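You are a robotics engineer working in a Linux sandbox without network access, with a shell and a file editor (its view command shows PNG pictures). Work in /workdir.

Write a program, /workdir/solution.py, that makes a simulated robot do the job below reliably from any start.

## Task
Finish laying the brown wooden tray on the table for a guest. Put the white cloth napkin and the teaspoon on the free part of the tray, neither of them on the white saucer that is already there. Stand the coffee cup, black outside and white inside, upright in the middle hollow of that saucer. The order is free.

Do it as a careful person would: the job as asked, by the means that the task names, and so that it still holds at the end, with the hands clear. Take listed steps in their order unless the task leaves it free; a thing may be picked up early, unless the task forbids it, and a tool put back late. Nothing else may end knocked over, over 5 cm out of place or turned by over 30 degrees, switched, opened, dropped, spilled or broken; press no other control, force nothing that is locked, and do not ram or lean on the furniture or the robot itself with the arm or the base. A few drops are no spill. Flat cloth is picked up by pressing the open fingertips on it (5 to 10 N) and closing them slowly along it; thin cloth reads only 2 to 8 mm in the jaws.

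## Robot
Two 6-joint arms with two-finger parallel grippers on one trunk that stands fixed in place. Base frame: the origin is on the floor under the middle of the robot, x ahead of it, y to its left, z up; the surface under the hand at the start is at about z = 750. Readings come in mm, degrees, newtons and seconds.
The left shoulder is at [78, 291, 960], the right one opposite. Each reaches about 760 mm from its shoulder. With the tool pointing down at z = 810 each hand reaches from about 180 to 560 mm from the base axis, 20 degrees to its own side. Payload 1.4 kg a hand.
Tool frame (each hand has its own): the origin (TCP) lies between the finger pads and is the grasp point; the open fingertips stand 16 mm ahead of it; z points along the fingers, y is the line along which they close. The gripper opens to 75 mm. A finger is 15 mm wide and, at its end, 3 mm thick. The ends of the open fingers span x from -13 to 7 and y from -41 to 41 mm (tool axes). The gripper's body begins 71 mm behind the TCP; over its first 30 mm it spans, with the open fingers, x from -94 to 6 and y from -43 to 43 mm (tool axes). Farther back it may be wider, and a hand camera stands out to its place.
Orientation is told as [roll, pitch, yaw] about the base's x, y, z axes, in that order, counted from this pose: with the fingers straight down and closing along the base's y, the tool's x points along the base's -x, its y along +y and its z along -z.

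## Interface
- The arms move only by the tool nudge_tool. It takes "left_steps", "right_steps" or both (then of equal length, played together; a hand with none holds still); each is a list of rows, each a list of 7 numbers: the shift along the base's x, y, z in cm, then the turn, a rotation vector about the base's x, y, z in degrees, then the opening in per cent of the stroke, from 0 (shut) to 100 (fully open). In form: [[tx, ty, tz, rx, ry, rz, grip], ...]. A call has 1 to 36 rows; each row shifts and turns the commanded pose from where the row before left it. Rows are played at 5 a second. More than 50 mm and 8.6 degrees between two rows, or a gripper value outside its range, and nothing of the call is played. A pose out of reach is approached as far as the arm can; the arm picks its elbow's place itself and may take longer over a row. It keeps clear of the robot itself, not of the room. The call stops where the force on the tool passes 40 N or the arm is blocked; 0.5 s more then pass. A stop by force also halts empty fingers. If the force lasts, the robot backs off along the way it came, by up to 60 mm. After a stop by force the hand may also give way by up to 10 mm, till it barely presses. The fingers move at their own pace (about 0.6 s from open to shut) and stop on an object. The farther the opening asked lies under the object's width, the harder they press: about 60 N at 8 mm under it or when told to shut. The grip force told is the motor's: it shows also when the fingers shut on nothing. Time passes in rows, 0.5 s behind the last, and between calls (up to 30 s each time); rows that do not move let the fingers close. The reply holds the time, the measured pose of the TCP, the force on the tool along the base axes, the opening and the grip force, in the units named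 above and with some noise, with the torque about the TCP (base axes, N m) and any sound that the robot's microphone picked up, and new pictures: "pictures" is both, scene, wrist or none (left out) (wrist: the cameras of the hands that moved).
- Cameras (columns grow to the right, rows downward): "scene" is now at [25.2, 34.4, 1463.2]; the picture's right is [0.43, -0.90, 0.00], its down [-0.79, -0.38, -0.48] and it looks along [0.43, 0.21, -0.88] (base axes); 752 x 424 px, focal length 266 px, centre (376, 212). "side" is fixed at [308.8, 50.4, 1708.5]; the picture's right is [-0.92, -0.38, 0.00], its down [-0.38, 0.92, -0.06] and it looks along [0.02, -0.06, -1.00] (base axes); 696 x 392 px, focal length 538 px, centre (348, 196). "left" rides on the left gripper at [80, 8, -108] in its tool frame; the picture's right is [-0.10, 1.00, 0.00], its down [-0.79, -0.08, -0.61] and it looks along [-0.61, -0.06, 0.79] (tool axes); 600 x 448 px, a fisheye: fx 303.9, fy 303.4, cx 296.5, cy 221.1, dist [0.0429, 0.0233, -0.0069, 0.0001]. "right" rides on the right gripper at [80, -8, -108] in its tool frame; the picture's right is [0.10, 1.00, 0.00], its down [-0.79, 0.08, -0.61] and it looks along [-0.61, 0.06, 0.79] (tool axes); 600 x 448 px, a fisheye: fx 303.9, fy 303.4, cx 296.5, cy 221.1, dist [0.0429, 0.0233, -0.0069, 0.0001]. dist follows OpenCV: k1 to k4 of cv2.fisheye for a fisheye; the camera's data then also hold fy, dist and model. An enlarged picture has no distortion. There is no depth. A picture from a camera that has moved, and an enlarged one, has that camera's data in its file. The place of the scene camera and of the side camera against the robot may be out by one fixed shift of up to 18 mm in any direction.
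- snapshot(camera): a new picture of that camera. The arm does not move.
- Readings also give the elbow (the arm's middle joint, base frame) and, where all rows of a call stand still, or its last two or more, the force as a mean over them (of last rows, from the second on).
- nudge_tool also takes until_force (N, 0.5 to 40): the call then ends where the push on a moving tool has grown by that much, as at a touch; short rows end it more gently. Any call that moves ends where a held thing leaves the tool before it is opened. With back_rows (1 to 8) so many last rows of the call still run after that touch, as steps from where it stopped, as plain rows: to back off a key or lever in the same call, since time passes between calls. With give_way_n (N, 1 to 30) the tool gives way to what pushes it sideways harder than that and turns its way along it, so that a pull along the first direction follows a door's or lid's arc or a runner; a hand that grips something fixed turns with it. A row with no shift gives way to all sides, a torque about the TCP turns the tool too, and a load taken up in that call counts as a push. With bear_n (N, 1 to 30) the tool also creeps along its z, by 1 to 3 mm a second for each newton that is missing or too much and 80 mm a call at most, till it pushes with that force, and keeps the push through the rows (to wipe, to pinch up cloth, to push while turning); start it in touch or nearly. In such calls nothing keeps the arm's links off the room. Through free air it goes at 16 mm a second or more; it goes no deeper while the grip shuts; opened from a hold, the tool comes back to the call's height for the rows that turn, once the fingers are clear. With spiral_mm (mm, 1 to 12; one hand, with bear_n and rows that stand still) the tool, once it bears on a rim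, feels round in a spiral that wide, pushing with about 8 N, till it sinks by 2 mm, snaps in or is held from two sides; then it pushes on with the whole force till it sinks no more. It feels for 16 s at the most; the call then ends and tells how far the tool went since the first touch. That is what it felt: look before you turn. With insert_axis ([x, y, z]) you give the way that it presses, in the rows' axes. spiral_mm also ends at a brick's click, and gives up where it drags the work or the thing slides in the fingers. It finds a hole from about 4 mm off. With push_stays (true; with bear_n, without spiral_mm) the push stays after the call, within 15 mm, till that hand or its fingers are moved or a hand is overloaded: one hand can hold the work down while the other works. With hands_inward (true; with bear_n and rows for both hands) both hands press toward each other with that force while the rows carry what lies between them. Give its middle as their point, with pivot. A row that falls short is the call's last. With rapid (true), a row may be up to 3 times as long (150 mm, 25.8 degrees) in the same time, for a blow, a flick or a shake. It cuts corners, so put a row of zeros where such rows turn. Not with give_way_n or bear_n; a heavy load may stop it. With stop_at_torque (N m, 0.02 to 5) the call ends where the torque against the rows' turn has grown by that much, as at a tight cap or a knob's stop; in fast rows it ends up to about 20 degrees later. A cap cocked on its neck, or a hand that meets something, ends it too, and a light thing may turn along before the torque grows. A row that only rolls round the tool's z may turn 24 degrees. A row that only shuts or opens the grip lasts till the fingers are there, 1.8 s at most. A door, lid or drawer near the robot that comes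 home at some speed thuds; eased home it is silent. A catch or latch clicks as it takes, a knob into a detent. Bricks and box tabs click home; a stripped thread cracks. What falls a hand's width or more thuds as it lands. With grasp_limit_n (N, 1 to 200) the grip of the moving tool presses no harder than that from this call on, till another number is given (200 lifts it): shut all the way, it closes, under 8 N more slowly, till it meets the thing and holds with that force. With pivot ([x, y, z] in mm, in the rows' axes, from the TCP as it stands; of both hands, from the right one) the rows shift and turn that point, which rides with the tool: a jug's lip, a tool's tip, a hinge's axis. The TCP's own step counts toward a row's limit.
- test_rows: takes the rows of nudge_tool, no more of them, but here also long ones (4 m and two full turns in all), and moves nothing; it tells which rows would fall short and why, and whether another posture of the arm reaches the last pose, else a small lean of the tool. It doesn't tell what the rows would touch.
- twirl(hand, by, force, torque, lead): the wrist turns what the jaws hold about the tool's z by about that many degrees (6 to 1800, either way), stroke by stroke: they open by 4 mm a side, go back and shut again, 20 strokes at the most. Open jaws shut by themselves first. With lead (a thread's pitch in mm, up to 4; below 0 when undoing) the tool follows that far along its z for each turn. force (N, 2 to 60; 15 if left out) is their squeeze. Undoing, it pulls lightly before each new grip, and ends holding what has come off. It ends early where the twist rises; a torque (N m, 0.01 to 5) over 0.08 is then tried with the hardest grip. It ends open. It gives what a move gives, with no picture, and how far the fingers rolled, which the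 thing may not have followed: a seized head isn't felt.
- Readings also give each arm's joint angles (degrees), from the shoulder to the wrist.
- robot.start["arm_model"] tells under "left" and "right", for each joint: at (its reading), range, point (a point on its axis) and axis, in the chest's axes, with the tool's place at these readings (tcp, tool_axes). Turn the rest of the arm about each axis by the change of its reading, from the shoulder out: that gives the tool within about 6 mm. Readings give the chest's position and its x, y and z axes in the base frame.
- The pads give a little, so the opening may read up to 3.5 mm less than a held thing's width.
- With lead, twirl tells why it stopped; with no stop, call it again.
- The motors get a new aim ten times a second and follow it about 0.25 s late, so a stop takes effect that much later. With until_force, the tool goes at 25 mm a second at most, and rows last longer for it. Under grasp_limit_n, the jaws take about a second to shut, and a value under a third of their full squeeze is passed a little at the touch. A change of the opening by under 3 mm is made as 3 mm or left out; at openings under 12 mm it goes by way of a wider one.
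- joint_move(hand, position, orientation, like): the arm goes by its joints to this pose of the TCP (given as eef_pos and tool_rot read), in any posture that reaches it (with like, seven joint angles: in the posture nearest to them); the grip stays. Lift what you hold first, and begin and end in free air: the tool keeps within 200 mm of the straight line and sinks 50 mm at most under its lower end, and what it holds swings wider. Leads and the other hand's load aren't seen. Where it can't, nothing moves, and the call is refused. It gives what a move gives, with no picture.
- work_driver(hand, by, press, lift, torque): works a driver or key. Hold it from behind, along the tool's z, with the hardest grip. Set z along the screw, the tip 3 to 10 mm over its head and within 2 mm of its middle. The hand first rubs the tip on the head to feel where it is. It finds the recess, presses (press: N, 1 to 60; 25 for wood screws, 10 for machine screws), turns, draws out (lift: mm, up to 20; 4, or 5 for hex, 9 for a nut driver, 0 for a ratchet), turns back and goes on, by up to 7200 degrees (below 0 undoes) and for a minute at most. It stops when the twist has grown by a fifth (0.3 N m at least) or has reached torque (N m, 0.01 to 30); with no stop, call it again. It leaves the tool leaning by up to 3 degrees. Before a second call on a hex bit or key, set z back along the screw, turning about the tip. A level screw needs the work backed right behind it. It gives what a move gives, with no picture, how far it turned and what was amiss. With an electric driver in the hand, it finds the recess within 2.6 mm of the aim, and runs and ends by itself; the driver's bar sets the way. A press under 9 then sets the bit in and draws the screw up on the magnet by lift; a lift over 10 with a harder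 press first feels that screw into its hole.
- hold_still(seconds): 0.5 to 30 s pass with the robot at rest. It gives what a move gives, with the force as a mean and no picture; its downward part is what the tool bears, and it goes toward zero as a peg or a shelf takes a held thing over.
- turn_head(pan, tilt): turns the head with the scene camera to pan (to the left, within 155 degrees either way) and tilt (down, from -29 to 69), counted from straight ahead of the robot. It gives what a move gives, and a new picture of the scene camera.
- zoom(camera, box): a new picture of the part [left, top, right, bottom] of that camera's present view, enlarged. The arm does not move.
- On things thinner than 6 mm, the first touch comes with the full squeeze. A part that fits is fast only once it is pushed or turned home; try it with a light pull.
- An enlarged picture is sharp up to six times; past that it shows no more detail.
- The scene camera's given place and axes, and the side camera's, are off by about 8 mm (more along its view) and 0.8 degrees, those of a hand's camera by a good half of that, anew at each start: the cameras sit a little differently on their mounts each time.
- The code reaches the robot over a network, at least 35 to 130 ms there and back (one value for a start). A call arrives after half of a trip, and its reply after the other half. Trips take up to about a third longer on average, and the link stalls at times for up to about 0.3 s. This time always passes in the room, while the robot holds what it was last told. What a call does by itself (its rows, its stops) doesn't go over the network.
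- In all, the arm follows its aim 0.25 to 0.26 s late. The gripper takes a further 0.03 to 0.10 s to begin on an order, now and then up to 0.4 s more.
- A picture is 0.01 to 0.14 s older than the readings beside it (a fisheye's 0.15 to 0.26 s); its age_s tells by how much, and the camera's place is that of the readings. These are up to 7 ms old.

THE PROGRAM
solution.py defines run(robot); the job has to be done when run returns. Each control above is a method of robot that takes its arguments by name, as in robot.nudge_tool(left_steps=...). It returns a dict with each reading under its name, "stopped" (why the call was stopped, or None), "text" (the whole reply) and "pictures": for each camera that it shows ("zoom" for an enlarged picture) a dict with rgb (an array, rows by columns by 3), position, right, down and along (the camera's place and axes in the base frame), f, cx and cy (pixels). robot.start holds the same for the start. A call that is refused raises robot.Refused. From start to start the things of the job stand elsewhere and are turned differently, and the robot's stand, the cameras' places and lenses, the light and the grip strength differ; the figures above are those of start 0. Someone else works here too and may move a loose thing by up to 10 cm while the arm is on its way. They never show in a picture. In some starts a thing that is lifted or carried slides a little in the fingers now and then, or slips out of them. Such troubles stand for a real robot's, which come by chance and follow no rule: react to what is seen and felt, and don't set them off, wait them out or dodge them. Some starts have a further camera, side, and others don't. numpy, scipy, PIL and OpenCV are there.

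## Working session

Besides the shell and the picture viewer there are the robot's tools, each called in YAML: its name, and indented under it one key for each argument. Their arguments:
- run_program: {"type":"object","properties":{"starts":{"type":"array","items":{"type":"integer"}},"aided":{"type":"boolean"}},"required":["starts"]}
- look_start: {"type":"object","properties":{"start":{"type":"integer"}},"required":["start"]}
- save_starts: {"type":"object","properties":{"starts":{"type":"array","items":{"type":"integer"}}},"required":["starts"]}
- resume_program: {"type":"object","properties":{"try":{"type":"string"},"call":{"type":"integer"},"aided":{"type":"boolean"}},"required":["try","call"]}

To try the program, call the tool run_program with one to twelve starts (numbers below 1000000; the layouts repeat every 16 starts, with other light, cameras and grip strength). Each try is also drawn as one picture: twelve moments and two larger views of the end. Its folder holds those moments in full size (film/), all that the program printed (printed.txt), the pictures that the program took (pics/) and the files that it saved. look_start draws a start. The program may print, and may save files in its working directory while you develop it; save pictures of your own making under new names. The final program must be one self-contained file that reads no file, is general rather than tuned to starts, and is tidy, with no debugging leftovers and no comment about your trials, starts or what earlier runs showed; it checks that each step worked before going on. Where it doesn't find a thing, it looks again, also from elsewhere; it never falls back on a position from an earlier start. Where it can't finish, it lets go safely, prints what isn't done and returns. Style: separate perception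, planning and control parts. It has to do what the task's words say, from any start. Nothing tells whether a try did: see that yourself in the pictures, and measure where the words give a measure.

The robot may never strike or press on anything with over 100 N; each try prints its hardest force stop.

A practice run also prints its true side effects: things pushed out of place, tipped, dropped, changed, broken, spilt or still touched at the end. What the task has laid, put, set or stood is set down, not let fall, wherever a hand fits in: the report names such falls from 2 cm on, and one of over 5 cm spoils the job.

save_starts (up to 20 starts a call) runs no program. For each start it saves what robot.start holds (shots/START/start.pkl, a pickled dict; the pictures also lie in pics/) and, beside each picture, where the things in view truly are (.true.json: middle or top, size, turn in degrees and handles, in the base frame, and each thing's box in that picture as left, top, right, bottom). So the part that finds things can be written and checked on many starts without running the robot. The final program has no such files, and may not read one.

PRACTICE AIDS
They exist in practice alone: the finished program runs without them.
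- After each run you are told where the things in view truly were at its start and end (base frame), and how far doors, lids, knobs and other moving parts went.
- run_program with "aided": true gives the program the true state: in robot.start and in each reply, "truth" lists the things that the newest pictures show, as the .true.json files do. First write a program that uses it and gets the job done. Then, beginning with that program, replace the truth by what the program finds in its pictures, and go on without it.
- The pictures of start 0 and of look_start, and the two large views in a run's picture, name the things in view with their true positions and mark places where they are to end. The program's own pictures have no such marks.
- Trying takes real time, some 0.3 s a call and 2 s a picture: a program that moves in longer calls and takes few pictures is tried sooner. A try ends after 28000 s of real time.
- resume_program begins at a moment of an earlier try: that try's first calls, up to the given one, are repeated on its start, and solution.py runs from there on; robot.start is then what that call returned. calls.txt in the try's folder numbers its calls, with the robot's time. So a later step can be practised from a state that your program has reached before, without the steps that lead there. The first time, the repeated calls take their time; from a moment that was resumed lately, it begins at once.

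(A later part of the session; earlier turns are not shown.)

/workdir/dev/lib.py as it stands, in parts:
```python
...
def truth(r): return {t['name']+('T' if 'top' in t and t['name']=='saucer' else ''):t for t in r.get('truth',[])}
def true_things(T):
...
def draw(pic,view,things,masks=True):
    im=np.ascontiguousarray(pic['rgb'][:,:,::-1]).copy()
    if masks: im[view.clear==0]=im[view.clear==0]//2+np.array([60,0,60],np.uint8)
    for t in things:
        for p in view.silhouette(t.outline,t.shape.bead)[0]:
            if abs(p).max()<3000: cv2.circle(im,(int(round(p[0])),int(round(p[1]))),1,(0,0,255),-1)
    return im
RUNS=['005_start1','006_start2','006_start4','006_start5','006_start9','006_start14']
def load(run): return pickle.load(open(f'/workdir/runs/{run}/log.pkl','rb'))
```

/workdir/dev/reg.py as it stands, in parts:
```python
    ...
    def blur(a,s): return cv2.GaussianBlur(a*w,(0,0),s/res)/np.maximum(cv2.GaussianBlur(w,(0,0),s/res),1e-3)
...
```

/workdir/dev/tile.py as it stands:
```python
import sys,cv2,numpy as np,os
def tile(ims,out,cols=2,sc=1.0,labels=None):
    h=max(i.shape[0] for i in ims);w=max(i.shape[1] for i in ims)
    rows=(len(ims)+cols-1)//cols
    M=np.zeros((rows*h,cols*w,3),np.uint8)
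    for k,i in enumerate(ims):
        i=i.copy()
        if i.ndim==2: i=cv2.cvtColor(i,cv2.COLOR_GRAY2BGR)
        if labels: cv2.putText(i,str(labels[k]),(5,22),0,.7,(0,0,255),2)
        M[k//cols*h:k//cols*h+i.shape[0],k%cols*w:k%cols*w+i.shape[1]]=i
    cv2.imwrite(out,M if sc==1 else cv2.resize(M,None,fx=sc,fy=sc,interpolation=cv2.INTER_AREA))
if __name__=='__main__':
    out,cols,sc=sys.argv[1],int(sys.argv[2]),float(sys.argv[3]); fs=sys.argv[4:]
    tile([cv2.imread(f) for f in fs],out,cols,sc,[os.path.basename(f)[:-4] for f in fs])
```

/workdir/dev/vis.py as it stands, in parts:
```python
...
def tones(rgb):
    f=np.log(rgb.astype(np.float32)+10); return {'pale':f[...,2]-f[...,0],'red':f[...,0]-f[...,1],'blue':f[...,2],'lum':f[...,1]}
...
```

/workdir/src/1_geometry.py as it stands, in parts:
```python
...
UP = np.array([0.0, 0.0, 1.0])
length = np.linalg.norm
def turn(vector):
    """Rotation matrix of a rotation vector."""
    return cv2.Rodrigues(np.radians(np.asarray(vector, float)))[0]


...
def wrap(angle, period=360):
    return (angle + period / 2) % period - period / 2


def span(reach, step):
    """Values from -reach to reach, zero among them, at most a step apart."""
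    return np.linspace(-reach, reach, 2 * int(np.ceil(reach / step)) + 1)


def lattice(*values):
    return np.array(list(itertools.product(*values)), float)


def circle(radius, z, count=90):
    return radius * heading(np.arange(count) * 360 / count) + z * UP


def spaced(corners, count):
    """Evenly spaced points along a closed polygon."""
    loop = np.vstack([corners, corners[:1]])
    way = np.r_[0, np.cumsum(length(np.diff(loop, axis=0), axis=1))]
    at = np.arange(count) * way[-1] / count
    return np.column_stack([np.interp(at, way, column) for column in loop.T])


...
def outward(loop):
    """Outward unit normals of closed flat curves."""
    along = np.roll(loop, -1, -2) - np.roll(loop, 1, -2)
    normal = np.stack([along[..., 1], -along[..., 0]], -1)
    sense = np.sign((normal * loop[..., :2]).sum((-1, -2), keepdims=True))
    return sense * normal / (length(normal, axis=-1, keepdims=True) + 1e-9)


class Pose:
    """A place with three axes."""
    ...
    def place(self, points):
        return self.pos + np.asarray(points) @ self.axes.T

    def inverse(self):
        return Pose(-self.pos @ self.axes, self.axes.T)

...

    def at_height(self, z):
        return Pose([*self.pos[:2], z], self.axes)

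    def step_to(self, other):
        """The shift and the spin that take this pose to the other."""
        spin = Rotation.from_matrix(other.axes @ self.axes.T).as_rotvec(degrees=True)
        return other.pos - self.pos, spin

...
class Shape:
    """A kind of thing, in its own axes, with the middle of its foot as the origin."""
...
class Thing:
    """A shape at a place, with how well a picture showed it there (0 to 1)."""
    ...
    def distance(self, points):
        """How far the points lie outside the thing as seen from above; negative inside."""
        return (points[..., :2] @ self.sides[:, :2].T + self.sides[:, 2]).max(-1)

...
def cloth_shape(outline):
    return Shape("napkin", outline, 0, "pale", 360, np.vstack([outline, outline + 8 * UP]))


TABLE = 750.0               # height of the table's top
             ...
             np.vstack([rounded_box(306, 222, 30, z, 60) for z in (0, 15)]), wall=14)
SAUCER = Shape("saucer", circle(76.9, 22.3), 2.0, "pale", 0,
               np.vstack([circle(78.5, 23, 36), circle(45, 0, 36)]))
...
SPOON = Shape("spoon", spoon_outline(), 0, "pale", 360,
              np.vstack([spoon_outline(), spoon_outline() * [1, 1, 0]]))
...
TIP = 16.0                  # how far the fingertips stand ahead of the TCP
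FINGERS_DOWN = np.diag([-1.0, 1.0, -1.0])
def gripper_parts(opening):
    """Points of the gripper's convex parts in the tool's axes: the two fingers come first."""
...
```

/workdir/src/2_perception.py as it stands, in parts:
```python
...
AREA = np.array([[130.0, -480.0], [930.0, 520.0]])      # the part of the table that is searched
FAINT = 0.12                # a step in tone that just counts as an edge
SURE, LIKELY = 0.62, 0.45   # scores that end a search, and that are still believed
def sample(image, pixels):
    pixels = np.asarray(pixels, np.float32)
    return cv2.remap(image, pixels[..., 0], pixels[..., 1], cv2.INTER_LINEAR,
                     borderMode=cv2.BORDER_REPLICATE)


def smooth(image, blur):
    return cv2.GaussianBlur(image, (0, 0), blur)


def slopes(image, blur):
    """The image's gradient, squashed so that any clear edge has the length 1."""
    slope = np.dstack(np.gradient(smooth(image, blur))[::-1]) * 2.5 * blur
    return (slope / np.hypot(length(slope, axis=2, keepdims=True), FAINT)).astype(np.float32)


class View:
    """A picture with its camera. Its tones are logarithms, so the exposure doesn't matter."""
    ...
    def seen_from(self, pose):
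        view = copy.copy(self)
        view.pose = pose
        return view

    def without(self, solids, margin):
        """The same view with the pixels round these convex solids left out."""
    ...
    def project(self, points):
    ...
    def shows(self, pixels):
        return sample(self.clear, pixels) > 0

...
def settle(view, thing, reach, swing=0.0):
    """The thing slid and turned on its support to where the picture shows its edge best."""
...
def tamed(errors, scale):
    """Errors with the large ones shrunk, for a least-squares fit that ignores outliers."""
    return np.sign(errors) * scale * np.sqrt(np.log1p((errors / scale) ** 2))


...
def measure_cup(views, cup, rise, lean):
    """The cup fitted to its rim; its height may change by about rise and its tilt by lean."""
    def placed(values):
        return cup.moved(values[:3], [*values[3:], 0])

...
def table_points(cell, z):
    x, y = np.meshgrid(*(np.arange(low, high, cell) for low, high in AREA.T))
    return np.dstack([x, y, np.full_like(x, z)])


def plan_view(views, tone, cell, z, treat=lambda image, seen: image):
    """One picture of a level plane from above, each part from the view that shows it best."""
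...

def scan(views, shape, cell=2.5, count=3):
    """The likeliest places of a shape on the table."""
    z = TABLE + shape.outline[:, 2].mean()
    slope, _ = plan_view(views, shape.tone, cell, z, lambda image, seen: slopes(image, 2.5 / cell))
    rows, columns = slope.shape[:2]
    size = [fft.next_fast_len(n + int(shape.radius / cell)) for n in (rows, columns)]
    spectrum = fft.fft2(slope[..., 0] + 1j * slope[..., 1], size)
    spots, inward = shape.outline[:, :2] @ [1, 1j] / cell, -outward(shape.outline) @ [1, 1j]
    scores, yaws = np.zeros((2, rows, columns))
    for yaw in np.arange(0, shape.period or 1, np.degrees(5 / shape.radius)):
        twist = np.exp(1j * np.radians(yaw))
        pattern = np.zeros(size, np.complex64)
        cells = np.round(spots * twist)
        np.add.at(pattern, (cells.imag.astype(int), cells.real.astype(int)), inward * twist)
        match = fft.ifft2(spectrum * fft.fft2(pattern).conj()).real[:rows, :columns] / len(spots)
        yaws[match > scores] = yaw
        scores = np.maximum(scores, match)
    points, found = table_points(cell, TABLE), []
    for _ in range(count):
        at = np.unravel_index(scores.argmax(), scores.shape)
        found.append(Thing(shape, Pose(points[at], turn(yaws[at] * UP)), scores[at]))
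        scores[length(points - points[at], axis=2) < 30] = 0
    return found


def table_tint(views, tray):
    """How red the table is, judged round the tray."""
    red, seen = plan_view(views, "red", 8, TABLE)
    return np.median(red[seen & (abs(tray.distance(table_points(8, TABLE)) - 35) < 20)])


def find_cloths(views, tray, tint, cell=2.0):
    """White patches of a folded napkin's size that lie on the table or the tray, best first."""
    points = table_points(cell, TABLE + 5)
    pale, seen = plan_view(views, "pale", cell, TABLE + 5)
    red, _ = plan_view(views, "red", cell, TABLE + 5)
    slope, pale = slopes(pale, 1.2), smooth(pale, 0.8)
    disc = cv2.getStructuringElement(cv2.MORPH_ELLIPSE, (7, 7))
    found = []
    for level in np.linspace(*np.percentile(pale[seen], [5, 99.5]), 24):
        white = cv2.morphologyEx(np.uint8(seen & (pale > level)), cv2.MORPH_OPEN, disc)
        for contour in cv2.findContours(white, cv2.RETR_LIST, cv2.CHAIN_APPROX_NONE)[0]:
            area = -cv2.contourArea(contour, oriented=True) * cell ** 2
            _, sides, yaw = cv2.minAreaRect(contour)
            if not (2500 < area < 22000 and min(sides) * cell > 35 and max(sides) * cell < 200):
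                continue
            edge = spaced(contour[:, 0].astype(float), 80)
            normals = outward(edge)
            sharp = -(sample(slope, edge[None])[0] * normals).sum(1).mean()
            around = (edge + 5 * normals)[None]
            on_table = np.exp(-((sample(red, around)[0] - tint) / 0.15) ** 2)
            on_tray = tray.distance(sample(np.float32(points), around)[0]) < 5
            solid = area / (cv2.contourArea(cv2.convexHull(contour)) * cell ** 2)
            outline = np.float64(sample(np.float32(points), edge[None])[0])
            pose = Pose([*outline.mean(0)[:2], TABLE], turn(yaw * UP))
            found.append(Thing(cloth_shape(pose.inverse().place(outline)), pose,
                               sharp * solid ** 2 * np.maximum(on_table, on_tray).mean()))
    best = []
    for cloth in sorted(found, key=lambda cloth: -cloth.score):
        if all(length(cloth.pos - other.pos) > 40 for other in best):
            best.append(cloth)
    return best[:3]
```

View /workdir/dev/t.png

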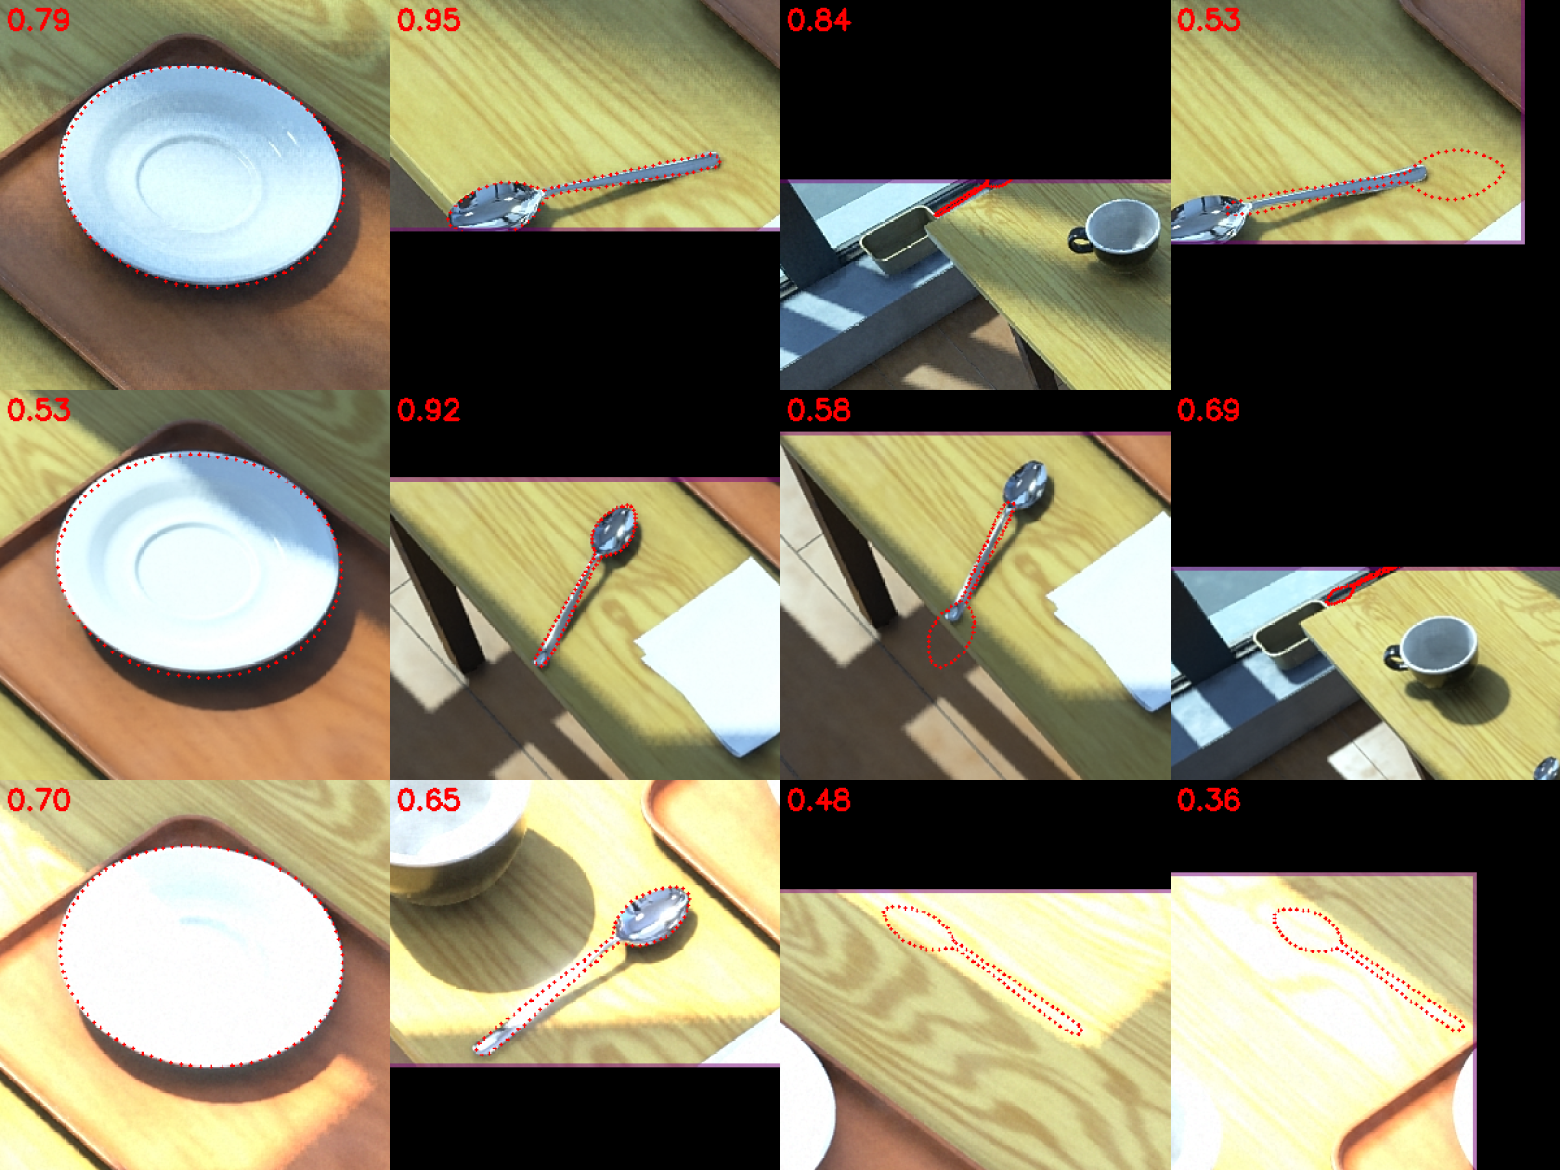

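```bash
cd /workdir/src && python3 - <<'EOF'
s=open('1_geometry.py').read()
s=s.replace('SAUCER = Shape("saucer", circle(76.9, 22.3), 2.0, "pale", 0,','SAUCER = Shape("saucer", circle(76.9, 22.3), 2.0, "white", 0,')
s=s.replace('''    def at_height(self, z):''','''    def raised(self, height):
        return Pose(self.pos + height * UP, self.axes)

    def at_height(self, z):''')
open('1_geometry.py','w').write(s)
s=open('2_perception.py').read()
a=s.index('def scan(views'); 
s=s[:a]+'''def table_tint(views, tray):
    """How red the table is, judged round the tray."""
    red, seen = plan_view(views, "red", 10, TABLE)
    return np.median(red[seen & (abs(tray.distance(table_points(10, TABLE)) - 35) < 20)])


def near_wood(views, tray, tint):
    """For each cell of the plan view: 1 on or right beside the table or the tray, else 0."""
    red, seen = plan_view(views, "red", CELL, TABLE)
    pale, _ = plan_view(views, "pale", CELL, TABLE)
    table = seen & (abs(smooth(red, 1.5) - tint) < 0.14) & (smooth(pale, 1.5) < -0.05)
    wood = ndimage.binary_opening(table, iterations=3)
    wood |= tray.distance(table_points(CELL, TABLE)) < 0
    return np.float32(ndimage.binary_dilation(wood, iterations=8))


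def scan(views, shape, weight=1.0):
    """The three likeliest places of a shape on the table; edges count by the weight."""
    z = TABLE + shape.outline[:, 2].mean()
    slope, _ = plan_view(views, shape.tone, CELL, z, lambda image, seen: slopes(image, 1.0))
    rows, columns = slope.shape[:2]
    size = [fft.next_fast_len(n + int(shape.radius / CELL)) for n in (rows, columns)]
    spectrum = fft.fft2((slope[..., 0] + 1j * slope[..., 1]) * weight, size)
    spots, inward = shape.outline[:, :2] @ [1, 1j] / CELL, -outward(shape.outline) @ [1, 1j]
    scores, yaws = np.zeros((2, rows, columns))
    for yaw in np.arange(0, shape.period or 1, np.degrees(5 / shape.radius)):
        twist = np.exp(1j * np.radians(yaw))
        pattern = np.zeros(size, np.complex64)
        cells = np.round(spots * twist)
        np.add.at(pattern, (cells.imag.astype(int), cells.real.astype(int)), inward * twist)
        match = fft.ifft2(spectrum * fft.fft2(pattern).conj()).real[:rows, :columns] / len(spots)
        yaws[match > scores] = yaw
        scores = np.maximum(scores, match)
    points, found = table_points(CELL, TABLE), []
    for _ in range(3):
        at = np.unravel_index(scores.argmax(), scores.shape)
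        found.append(Thing(shape, Pose(points[at], turn(yaws[at] * UP)), scores[at]))
        scores[length(points - points[at], axis=2) < 30] = 0
    return found


def find_cloths(views, weight):
    """Up to three white patches of a folded napkin's size, the clearest first."""
    pale, seen = plan_view(views, "pale", CELL, TABLE + 5)
    slope, pale = slopes(pale, 1.0) * weight[..., None], smooth(pale, 0.7)
    disc = cv2.getStructuringElement(cv2.MORPH_ELLIPSE, (7, 7))
    found = []
    for level in np.linspace(*np.percentile(pale[seen], [5, 99.5]), 24):
        white = cv2.morphologyEx(np.uint8(seen & (pale > level)), cv2.MORPH_OPEN, disc)
        for contour in cv2.findContours(white, cv2.RETR_LIST, cv2.CHAIN_APPROX_NONE)[0]:
            area = -cv2.contourArea(contour, oriented=True)
            _, sides, yaw = cv2.minAreaRect(contour)
            if 2500 < area * CELL ** 2 < 22000 and min(sides) * CELL > 35 > max(sides) * CELL / 6:
                edge = spaced(contour[:, 0].astype(float), 80)
                sharp = -(sample(slope, edge[None])[0] * outward(edge)).sum(1).mean()
                solid = area / cv2.contourArea(cv2.convexHull(contour))
                outline = AREA[0] + CELL * (edge + 0.5 * outward(edge))
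                pose = Pose([*outline.mean(0), TABLE], turn(yaw * UP))
                own = pose.inverse().place(np.insert(outline, 2, TABLE + 5, axis=1))
                found.append(Thing(cloth_shape(own), pose, sharp * solid ** 2))
    best = []
    for cloth in sorted(found, key=lambda cloth: -cloth.score):
        if all(length(cloth.pos - other.pos) > 40 for other in best):
            best.append(cloth)
    return best[:3]


# ---- Where a hand truly is -------------------------------------------------------------

def find_mount(picture, tool, opening):
    """The hand camera's pose in the tool's axes, corrected by where it sees the fingertips."""
    view = View(picture)
    mount = tool.inverse() @ view.pose
    view = view.seen_from(mount)
    corners = np.array([[-31, 0, -20], [-5.1, 0, TIP], [5.9, 0, TIP], [5.9, 3.5, TIP],
                        [6.7, 6.8, -8], [7.8, 13, -28]]) + [0, opening / 2, 0]
    starts = np.vstack([np.linspace(a, b, count + 2)[1:-1]
                        for a, b, count in zip(corners, corners[1:], (12, 5, 2, 10, 8))])
    ways = np.repeat(np.diff(corners, axis=0), (12, 5, 2, 10, 8), axis=0) / 100
    points = np.vstack([starts, starts * [1, -1, 1]])
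    along = view.project(points + np.vstack([ways, ways * [-1, 1, -1]])) - view.project(points)
    normals = along[:, ::-1] * [1, -1] / length(along, axis=1, keepdims=True)
    slope = slopes(view.tones["grey"] - 0.5 * view.tones["pale"], 1.5)
    shifts = lattice(span(14, 1), span(14, 1), span(18, 1.5))
    scores = (sample(slope, view.project(points - shifts[:, None])) * normals).sum(-1).mean(1)
    return mount.moved(shifts[scores.argmax()]) if scores.max() > LIKELY else mount


def grain(image, seen, cell=1):
    """The wood's pattern with brightness and contrast evened out."""
    weight = np.float32(seen)

    def mean(values, blur):
        return smooth(values * weight, blur / cell) / np.maximum(smooth(weight, blur / cell), 1e-3)

    detail = mean(image, max(0.9, 0.6 * cell)) - mean(image, 4)
    return weight * detail / np.sqrt(mean(detail ** 2, 5) + 0.006 ** 2)


def drifts(view, points, errors, pivot):
    """How far what the view puts at these points of the table moves with each pose error."""
    spins = Rotation.from_rotvec(errors[:, 3:], degrees=True).as_matrix()
    eyes = pivot + spins @ (view.pose.pos - pivot) + errors[:, :3]
    rays = np.einsum("kij,nj->kni", spins, points - view.pose.pos)
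    hits = eyes[:, None] + rays * (TABLE - eyes[:, None, 2:]) / np.minimum(rays[..., 2:], -1)
    return (hits - points)[..., :2]


class GrainMap:
    """The table's grain as the head sees it: a map on which a hand's camera is placed."""

    def __init__(self, views):
        fine, self.seen = plan_view(views, "grey", 1, TABLE, grain)
        self.maps = {1: fine, 2: smooth(fine, 1)[::2, ::2]}

    def locate(self, view, pivot):
        """The camera's true pose, or None if too little of the grain agrees on one."""
        pose = self.search(view, pivot)
        for reach in (8, 4, 3):
            if pose is not None:
                pose, agreeing, count = self.refine(view.seen_from(pose), pivot, reach)
        return pose if pose is not None and agreeing > max(25, 0.15 * count) else None

    def patches(self, view, cell, half, reach):
        """Middles of small patches of the view, and how well each fits the map if shifted."""
        points = table_points(cell, TABLE)
        rays, pixels = points - view.pose.pos, view.project(points)
        fine_enough = (rays ** 2).sum(-1) < -4 * view.focal[0] * rays[..., 2]
        seen = view.shows(pixels) & fine_enough & (rays @ view.pose.axes[:, 2] > 0)
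        pattern = grain(sample(view.tones["grey"], pixels), seen, cell)
        known = np.pad(self.maps[cell], reach)
        side = 2 * half + 1
        cover = cv2.blur(np.float32(seen & self.seen[::cell, ::cell]), (side, side))
        corners = half * np.argwhere(cover[half:-half:half, half:-half:half] > 0.85)
        fits = [cv2.matchTemplate(known[y:y + side + 2 * reach, x:x + side + 2 * reach],
                                  pattern[y:y + side, x:x + side], cv2.TM_CCORR) / side ** 2
                for y, x in corners]
        return points[tuple((corners + half).T)], np.array(fits)

    def search(self, view, pivot):
        """The best of many random errors of height and turn, each tried at all level shifts."""
        cell, reach, slide = 2, 30, 16
        points, fits = self.patches(view, cell, 10, reach)
        if len(points) < 8:
            return None
        side = 2 * slide + 1
        fits = np.pad(np.maximum(fits, 0) ** 2, [(0, 0), (side, side), (side, side)])
        windows = np.lib.stride_tricks.sliding_window_view(fits, (side, side), axis=(1, 2))
        random = np.random.default_rng(0)
        leaders = np.zeros((1, 6))
        for count, width in ((1200, 1), (30, 0.35), (30, 0.15)):
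            noise = random.normal(size=(len(leaders), count, 6)) * [0, 0, 8, 3.5, 3.5, 3.5]
            noise[:, 0] = 0
            errors = (leaders[:, None] + width * noise).reshape(-1, 6)
            cells = np.round(drifts(view, points, errors, pivot) / cell) + reach + slide + 1
            cells = cells.astype(int).clip(0, windows.shape[1] - 1)
            totals = np.array([windows[np.arange(len(points)), y, x].mean(0)
                               for x, y in cells.transpose(0, 2, 1)])
            ranking = np.argsort(-totals.max((1, 2)))[:10]
            leaders = errors[ranking]
        y, x = np.subtract(np.unravel_index(totals[ranking[0]].argmax(), (side, side)), slide)
        return view.pose.moved([cell * x, cell * y, leaders[0, 2]], leaders[0, 3:], pivot)

    def refine(self, view, pivot, reach):
        """A better pose from the patches' own best shifts, how many agree, and of how many."""
        points, fits = self.patches(view, 1, 12, reach)
        usable, shifts, weights = [], [], []
        for index, fit in enumerate(fits):
            y, x = np.unravel_index(fit[1:-1, 1:-1].argmax(), (2 * reach - 1,) * 2)
            peak = fit[y:y + 3, x:x + 3].astype(float)
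            skew = (peak[0, 2] + peak[2, 0] - peak[0, 0] - peak[2, 2]) / 4
            bends, ways = np.linalg.eigh([[peak[1] @ [-1, 2, -1], skew],
                                          [skew, peak[:, 1] @ [-1, 2, -1]]])
            if peak[1, 1] > 0.3 and bends[1] > 0:
                rise = np.array([peak[1, 2] - peak[1, 0], peak[2, 1] - peak[0, 1]]) / 2
                between = np.clip(ways @ (rise @ ways / np.maximum(bends, 0.02)), -1, 1)
                usable.append(index)
                shifts.append(between + [x + 1 - reach, y + 1 - reach])
                weights.append(peak[1, 1] * (ways * np.sqrt(np.maximum(bends, 1e-3) / 0.15)).T)
        if len(usable) < 8:
            return None, 0, len(points)
        shifts, weights = np.array(shifts), np.array(weights)

        def misses(error):
            moved = drifts(view, points[usable], error[None], pivot)[0]
            return np.einsum("nij,nj->ni", weights, moved - shifts)

        error = least_squares(lambda x: np.r_[tamed(misses(x).ravel(), reach / 10), x / 50],
                              np.zeros(6)).x
        agreeing = (length(misses(error), axis=1) < 0.5).sum()
        return view.pose.moved(error[:3], error[3:], pivot), agreeing, len(points)
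'''
s=s.replace('''FAINT = 0.12 ''','''CELL = 2.5                  # size of a cell in its plan view
FAINT = 0.12 ''')
open('2_perception.py','w').write(s)
EOF
cat > /workdir/dev/p1.py <<'EOF'
from lib import *
def rpose(r,h): return Pose(r[h+'_eef_pos'],Rotation.from_euler('xyz',r[h+'_tool_rot'],degrees=True).as_matrix()@FINGERS_DOWN)
cal=pickle.load(open('dev/cal.pkl','rb')); ims=[];lab=[]
for run in RUNS:
    L=load(run); T=true_things(truth(L[1][1])); x=cal[run]
    V=[View(r['pictures']['zoom']) for t,r in L if t.startswith('z_')]; V=[v.seen_from(v.pose.moved(x[:3],x[3:6])) for v in V]
    print(run); S=dict(T)
    tint=table_tint(V,S['tray']); W=near_wood(V,S['tray'],tint)
    print('  spoon',[(int(100*k.score),(k.pos-T['spoon'].pos)[:2].round().tolist()) for k in scan(V,SPOON,W)])
    c=find_cloths([v.without([S[k].body for k in ('saucer','cup','spoon')],2) for v in V],W); S['napkin']=c[0]
    print('  napkin',[(int(100*k.score),(k.pos-T['napkin'].pos)[:2].round().tolist()) for k in c])
    G=GrainMap([v.without([S[k].body for k in ('saucer','cup','spoon','napkin')],4) for v in V])
    st=L[0][1]; M={h:find_mount(st['pictures'][h],rpose(st,h),st[h+'_finger_gap']) for h in ('left','right')}
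    print('  mount',[m.pos for m in M.values()])
    for t,r in L[1:]:
        for h in M:
            if h in r.get('pictures',{}):
                S.update({k:v for k,v in true_things(truth(r)).items() if k!='napkin'})
                tool=rpose(r,h); v=View(r['pictures'][h]).seen_from(tool@M[h]); v=v.without([tool.place(p) for p in gripper_parts(r[h+'_finger_gap'])[:3]],6)
                t0=time.time(); vm=v.without([S[k].body for k in ('saucer','cup','napkin')],8); p=G.locate(vm,tool.pos); dt=time.time()-t0
                if p is None: print('   ',t,'fail'); continue
                _,a,n=G.refine(vm.seen_from(p),tool.pos,3)
                d,w=tool.step_to(p@M[h].inverse()); v=v.seen_from(p); o=''
                k={'spo':'spoon','cup':'cup','nap':'napkin'}.get(t[:3])
                if k:
                    t0=time.time(); s=settle(v,S[k],25,12); o=f'{k} {s.score:.2f} {s.pos-S[k].pos} {wrap(s.pose.yaw-S[k].pose.yaw):.1f} {time.time()-t0:.1f}s'
                    if k=='cup': s=measure_cup([v],s,4,1); o+=f' 3d {s.score:.2f} {s.pos-S[k].pos} {s.pose.tilt:.1f}'
                    if t.endswith('lo'): ims.append(draw(r['pictures'][h],v,[s]));lab.append(run[4:]+t)
                print(f'    {t:9s}',d,w,f'{a}/{n} {dt:.1f}s',o)
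tile(ims,'dev/t.png',3,.75,lab)
EOF
cd /workdir && python3 dev/p1.py
```

```text
005_start1
  spoon [(89, [1.0, 5.0]), (64, [368.0, 310.0]), (57, [11.0, -30.0])]
  napkin [(90, [0.0, 1.0]), (49, [91.0, 350.0]), (45, [415.0, 475.0])]
  mount [array([  82.5,    4.4, -101.9]), array([  83.5,   -8.5, -112.1])]
    spoon_hi  [ 1.2  7.   4.6] [ 0.4  1.   2.3] 567/1094 2.6s spoon 0.95 [ 1.1  2.3  0. ] 0.0 0.2s
    spoon_lo  [ 1.7  8.6  4.1] [ 0.4  1.1  2.1] 472/755 1.9s spoon 0.95 [ 0.2  2.5  0. ] 0.7 0.2s
    cup_hi    [-3.1  0.4  1. ] [-1.4  1.2  0.8] 369/662 1.7s cup 0.97 [ 1.4  0.   0. ] 0.0 0.1s 3d 0.99 [ 1.8  0.  -0.4] 0.4
    cup_lo    [-3.8  0.3  0.4] [-1.3  1.   0.9] 309/532 1.5s cup 0.96 [ 0.8  0.   0. ] 0.0 0.1s 3d 1.00 [ 1.8 -0.  -0.7] 0.3
    saucer    [-3.7  6.9 -3.7] [-0.6  1.3  0.9] 295/397 1.3s 
    nap_hi    [-1.6  0.1  2.2] [ 1.3  1.2 -2.6] 390/1137 2.6s napkin 0.70 [ 0.2  0.   0. ] 0.4 0.2s
    nap_lo    [-1.4  0.3  1. ] [ 1.1  1.9 -2.4] 136/549 1.6s napkin 0.49 [ 1.7  1.4  0. ] 1.4 0.2s
    tray      [-0.8  0.4  3.7] [ 2.4  0.6 -1.9] 534/835 2.1s 
006_start2
  spoon [(93, [0.0, 2.0]), (61, [20.0, -23.0]), (58, [16.0, -346.0])]
  napkin [(88, [0.0, 0.0]), (48, [91.0, 357.0]), (47, [476.0, -372.0])]
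  mount [array([  77.9,    5. , -101.9]), array([  72.1,  -10.7, -101.8])]
    spoon_hi  [ 4.7  2.9  1.9] [ 1.8 -0.3 -1.6] 499/846 2.1s spoon 0.93 [-0.8  2.5  0. ] 0.7 0.2s
    spoon_lo  [ 3.3  2.6  1.5] [ 1.8 -0.3 -1.8] 387/536 1.3s spoon 0.93 [-1.4  3.1  0. ] 0.7 0.2s
    cup_hi    [-1.1  1.   0.3] [ 2.2  1.1 -1.1] 510/858 2.1s cup 0.97 [ 0.   1.4  0. ] 0.0 0.1s 3d 1.00 [ 0.2  1.4  0.2] 0.4
    cup_lo    [-0.9  1.   0.5] [ 2.1  1.  -1. ] 350/611 1.6s cup 0.97 [ 0.   1.4  0. ] 0.0 0.1s 3d 0.99 [ 0.2  1.3 -0.1] 0.3
    saucer    [ 0.5  3.1 -1.9] [ 2.8  0.1 -0.5] 381/463 1.5s 
    nap_hi    [ 2.9 -4.7  2.2] [-2.1 -0.9  1.3] 405/837 2.0s napkin 0.69 [-0.6 -1.4  0. ] 1.6 0.2s
    nap_lo    [ 3.6 -5.   1.5] [-1.8 -0.7  1.4] 142/404 1.3s napkin 0.55 [-2.  -1.1  0. ] 2.0 0.2s
    tray      [-1.9 -2.2  1.6] [-2.   0.8  1.5] 553/758 2.0s 
006_start4
  spoon [(95, [-2.0, -1.0]), (64, [26.0, 12.0]), (49, [223.0, 282.0])]
  napkin [(89, [-0.0, -1.0]), (55, [185.0, 453.0]), (40, [63.0, 304.0])]
  mount [array([  81.5,    8.3, -104.8]), array([  87.3,   -3. , -112.2])]
    spoon_hi  [ 0.6  1.5 -1.5] [ 0.2 -1.  -4.5] 394/922 2.0s spoon 0.94 [-0.6 -0.8  0. ] 0.0 0.2s
    spoon_lo  [ 1.2  1.7 -1.3] [ 0.4 -0.8 -4.5] 168/638 1.8s spoon 0.53 [-1.7  5.   0. ] 3.9 0.2s
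    cup_hi    [-1.4 -2.  -0.4] [ 2.3  1.1 -4.2] 231/357 1.3s cup 0.96 [ 0.8  0.   0. ] 0.0 0.1s 3d 1.00 [ 1.8  0.1 -0.6] 0.5
    cup_lo    [-2.2 -0.1 -0. ] [ 2.3  1.2 -4. ] 177/311 1.2s cup 0.94 [ 0.  0.  0.] 0.0 0.1s 3d 0.98 [ 1.5  0.  -0.8] 0.3
    saucer    [-0.5  1.3 -1.7] [ 3.7 -0.5 -3.3] 368/484 1.5s 
    nap_hi    [-0.4  3.9 -0.6] [ 0.9 -1.5 -1.2] 471/1262 2.8s napkin 0.79 [ 0.  -0.2  0. ] 0.6 0.2s
    nap_lo    [ 0.4  1.6 -1.8] [ 0.9 -0.7 -1.1] 185/620 1.8s napkin 0.54 [ 2.3  0.8  0. ] -0.2 0.2s
    tray      [-0.1  1.3  1.4] [ 0.2 -1.5 -0.8] 671/932 2.2s 
006_start5
  spoon [(87, [2.0, -2.0]), (70, [372.0, 296.0]), (59, [-23.0, 18.0])]
  napkin [(91, [-0.0, -0.0]), (73, [45.0, 390.0]), (73, [17.0, 357.0])]
  mount [array([  78.3,    9.1, -106.6]), array([  85.5,   -7.5, -106.1])]
    spoon_hi  [-0.3  2.9  4. ] [ 0.7  0.1  1.6] 607/1071 2.7s spoon 0.93 [ 0.2 -0.8  0. ] -0.5 0.2s
    spoon_lo  [ 0.2  4.2  3.8] [ 0.7  0.3  1.7] 374/587 1.6s spoon 0.91 [ 0.8 -1.4  0. ] -0.5 0.2s
    cup_hi    [-2.1  0.  -0. ] [-0.2  0.5  1. ] 579/820 2.2s cup 0.98 [ 1.1  0.8  0. ] 0.0 0.1s 3d 0.94 [ 2.1  1.  -0.5] 0.5
    cup_lo    [-2.  -0.2 -0.2] [-0.2  0.5  1.1] 462/623 1.8s cup 0.98 [ 0.8  0.8  0. ] 0.0 0.1s 3d 0.97 [ 2.1  0.9 -0.6] 0.5
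    saucer    [-1.7  3.9 -3.1] [ 0.3  0.4  1.2] 293/377 1.3s 
    nap_hi    [ 7.9 -9.6  0.6] [-1.7  1.3  3.5] 452/960 2.3s napkin 0.91 [ 0.  -0.8  0. ] 0.5 0.2s
    nap_lo    [  9.2 -11.2   0.3] [-1.5  2.1  3.6] 167/486 1.2s napkin 0.87 [ 0.  -1.4  0. ] 0.0 0.2s
    tray      [-2.5 -4.3 -1.2] [-1.5  1.8  3.6] 668/923 1.9s 
006_start9
  spoon [(93, [2.0, 0.0]), (61, [-36.0, 12.0]), (58, [384.0, 312.0])]
  napkin [(86, [-1.0, -0.0]), (61, [68.0, 300.0]), (44, [431.0, 457.0])]
  mount [array([  86.3,    6.2, -106.4]), array([  76.4,   -6.2, -103.3])]
    spoon_hi  [ 3.4  7.1  5. ] [ 3.5  2.1 -0.3] 570/1235 2.7s spoon 0.93 [ 1.7  0.   0. ] -1.2 0.2s
    spoon_lo  [ 4.   7.1  2.4] [ 3.8  2.1 -0.2] 292/680 1.8s spoon 0.91 [ 1.7  0.8  0. ] -0.7 0.2s
    cup_hi    [-3.1 -3.  -3.2] [ 1.2  3.8  0.4] 429/669 1.7s cup 0.95 [ 0.8 -0.2  0. ] 0.0 0.1s 3d 0.99 [ 0.8 -0.4 -0. ] 0.2
    cup_lo    [-3.3 -3.8 -2.8] [ 1.2  3.9  0.3] 216/464 1.3s cup 0.62 [ 11.7  28.7   0. ] 0.0 0.1s 3d 1.00 [  9.6  32.3   0.3] 0.5
    saucer    [-1.3  6.6 -7. ] [ 3.2  2.5  0.9] 288/436 1.3s 
    nap_hi    [ 2.3 -2.9 -5.1] [-0.9  0.5 -4.5] 302/1066 2.3s napkin 0.46 [-0.4 -1.9  0. ] 0.9 0.2s
    nap_lo    [ 1.2 -4.6 -1.1] [-0.3  1.3 -4.1] 158/479 1.3s napkin 0.47 [ 2.3  2.   0. ] 0.8 0.2s
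    tray      [ 0.4 -2.5  1.8] [ 1.   1.  -3.7] 631/875 1.9s 
006_start14
  spoon [(73, [1.0, -2.0]), (51, [264.0, -346.0]), (50, [251.0, -32.0])]
  napkin [(82, [-2.0, -0.0]), (77, [-115.0, 162.0]), (76, [-70.0, 124.0])]
  mount [array([  73.1,   -1.2, -100.3]), array([  82.7,   -4.2, -103.2])]
    spoon_hi  [ 6.  -4.1 -3.2] [-2.1 -1.5 -1.3] 395/825 1.9s spoon 0.90 [-0.2 -1.4  0. ] 0.2 0.2s
    spoon_lo  [-0.9 -4.4  0.7] [-2.1 -2.2 -1.6] 175/323 0.9s spoon 0.91 [ 0.  -1.7  0. ] 0.0 0.1s
    cup_hi fail
    cup_lo fail
    saucer    [ 2.5 -0.3  0.5] [-0.4 -1.5 -1.8] 236/465 1.2s 
    nap_hi    [-0.6 -2.2  2.2] [ 0.4 -0.8  0.9] 306/1009 1.8s napkin 0.83 [ 0.  -1.1  0. ] 0.0 0.2s
    nap_lo    [-0.1 -3.3  1.1] [ 0.8 -0.3  1. ] 147/499 1.2s napkin 0.72 [-0.6 -1.1  0. ] 1.0 0.2s
    tray      [-1.2 -2.8  3.1] [ 0.3 -0.3  1.3] 461/817 1.7s 
```

View /workdir/dev/t.png

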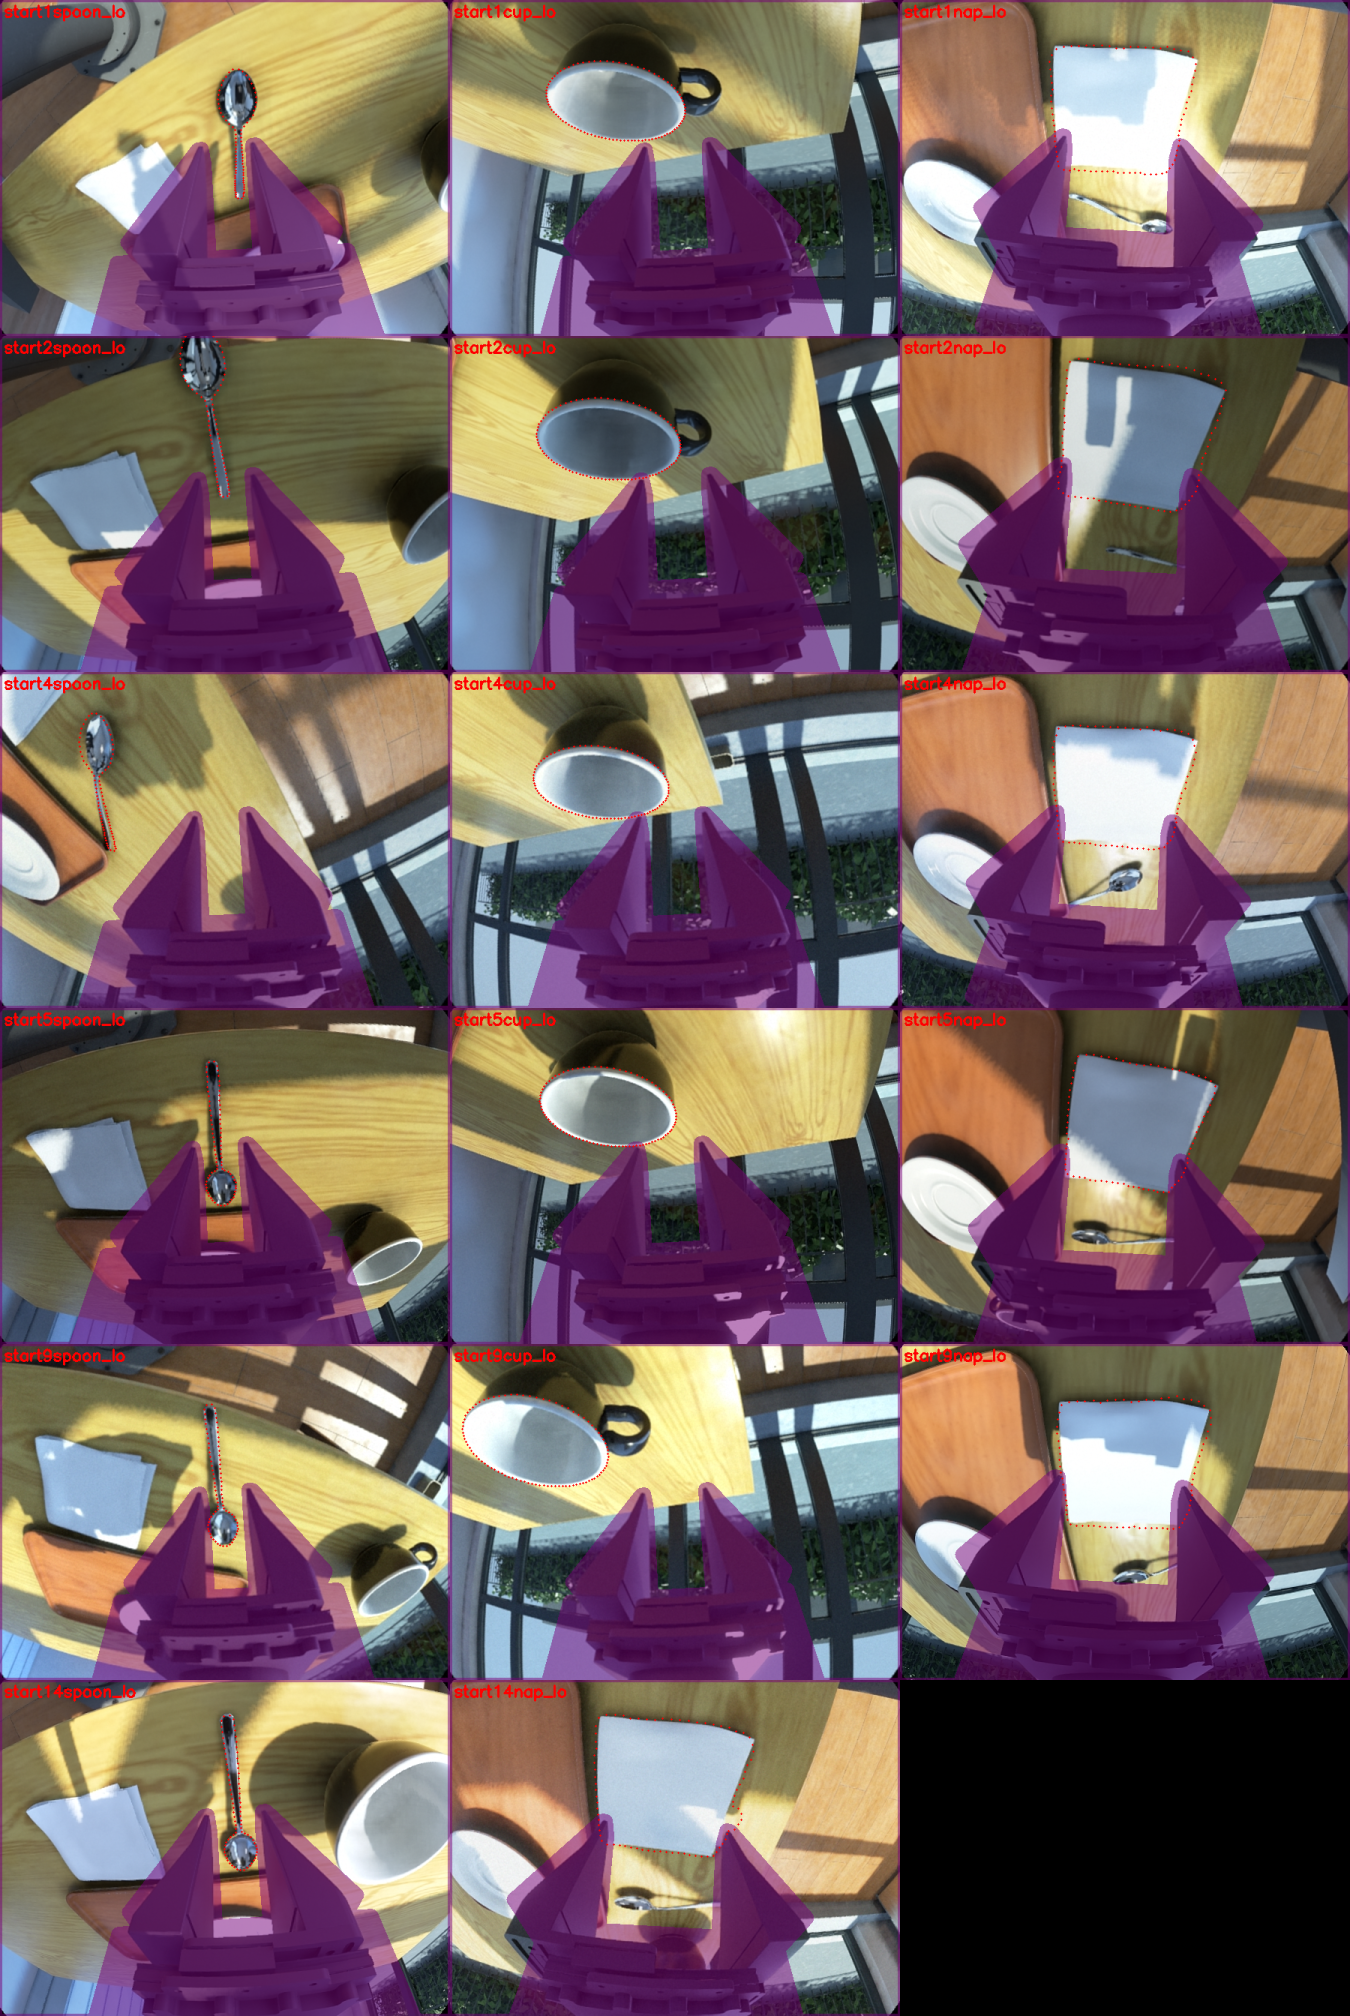

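```bash
cd /workdir
cat > dev/p2.py <<'EOF'
from lib import *
cal=pickle.load(open('dev/cal.pkl','rb')); ims=[];lab=[]
for run in ['006_start5','006_start14']:
    L=load(run); S=true_things(truth(L[1][1])); x=cal[run]
    P=[r['pictures']['zoom'] for t,r in L if t.startswith('z_')]; V=[View(p) for p in P]; V=[v.seen_from(v.pose.moved(x[:3],x[3:6])) for v in V]
    tint=table_tint(V,S['tray']); W=near_wood(V,S['tray'],tint)
    c=find_cloths([v.without([S[k].body for k in ('saucer','cup','spoon')],2) for v in V],W)
    ims.append(draw(P[0],V[0],c))
    red,_=plan_view(V,'red',CELL,TABLE); pale,_=plan_view(V,'pale',CELL,TABLE)
    f=lambda a:np.uint8(np.clip(a,0,255)).T[::-1,::-1]
    ims.append(np.hstack([f(128+(red-tint)*400),f(200+pale*200)])); ims.append(f(W*255))
tile(ims,'dev/t.png',3,.8)
EOF
python3 dev/p2.py
```

```text
(no output)
```

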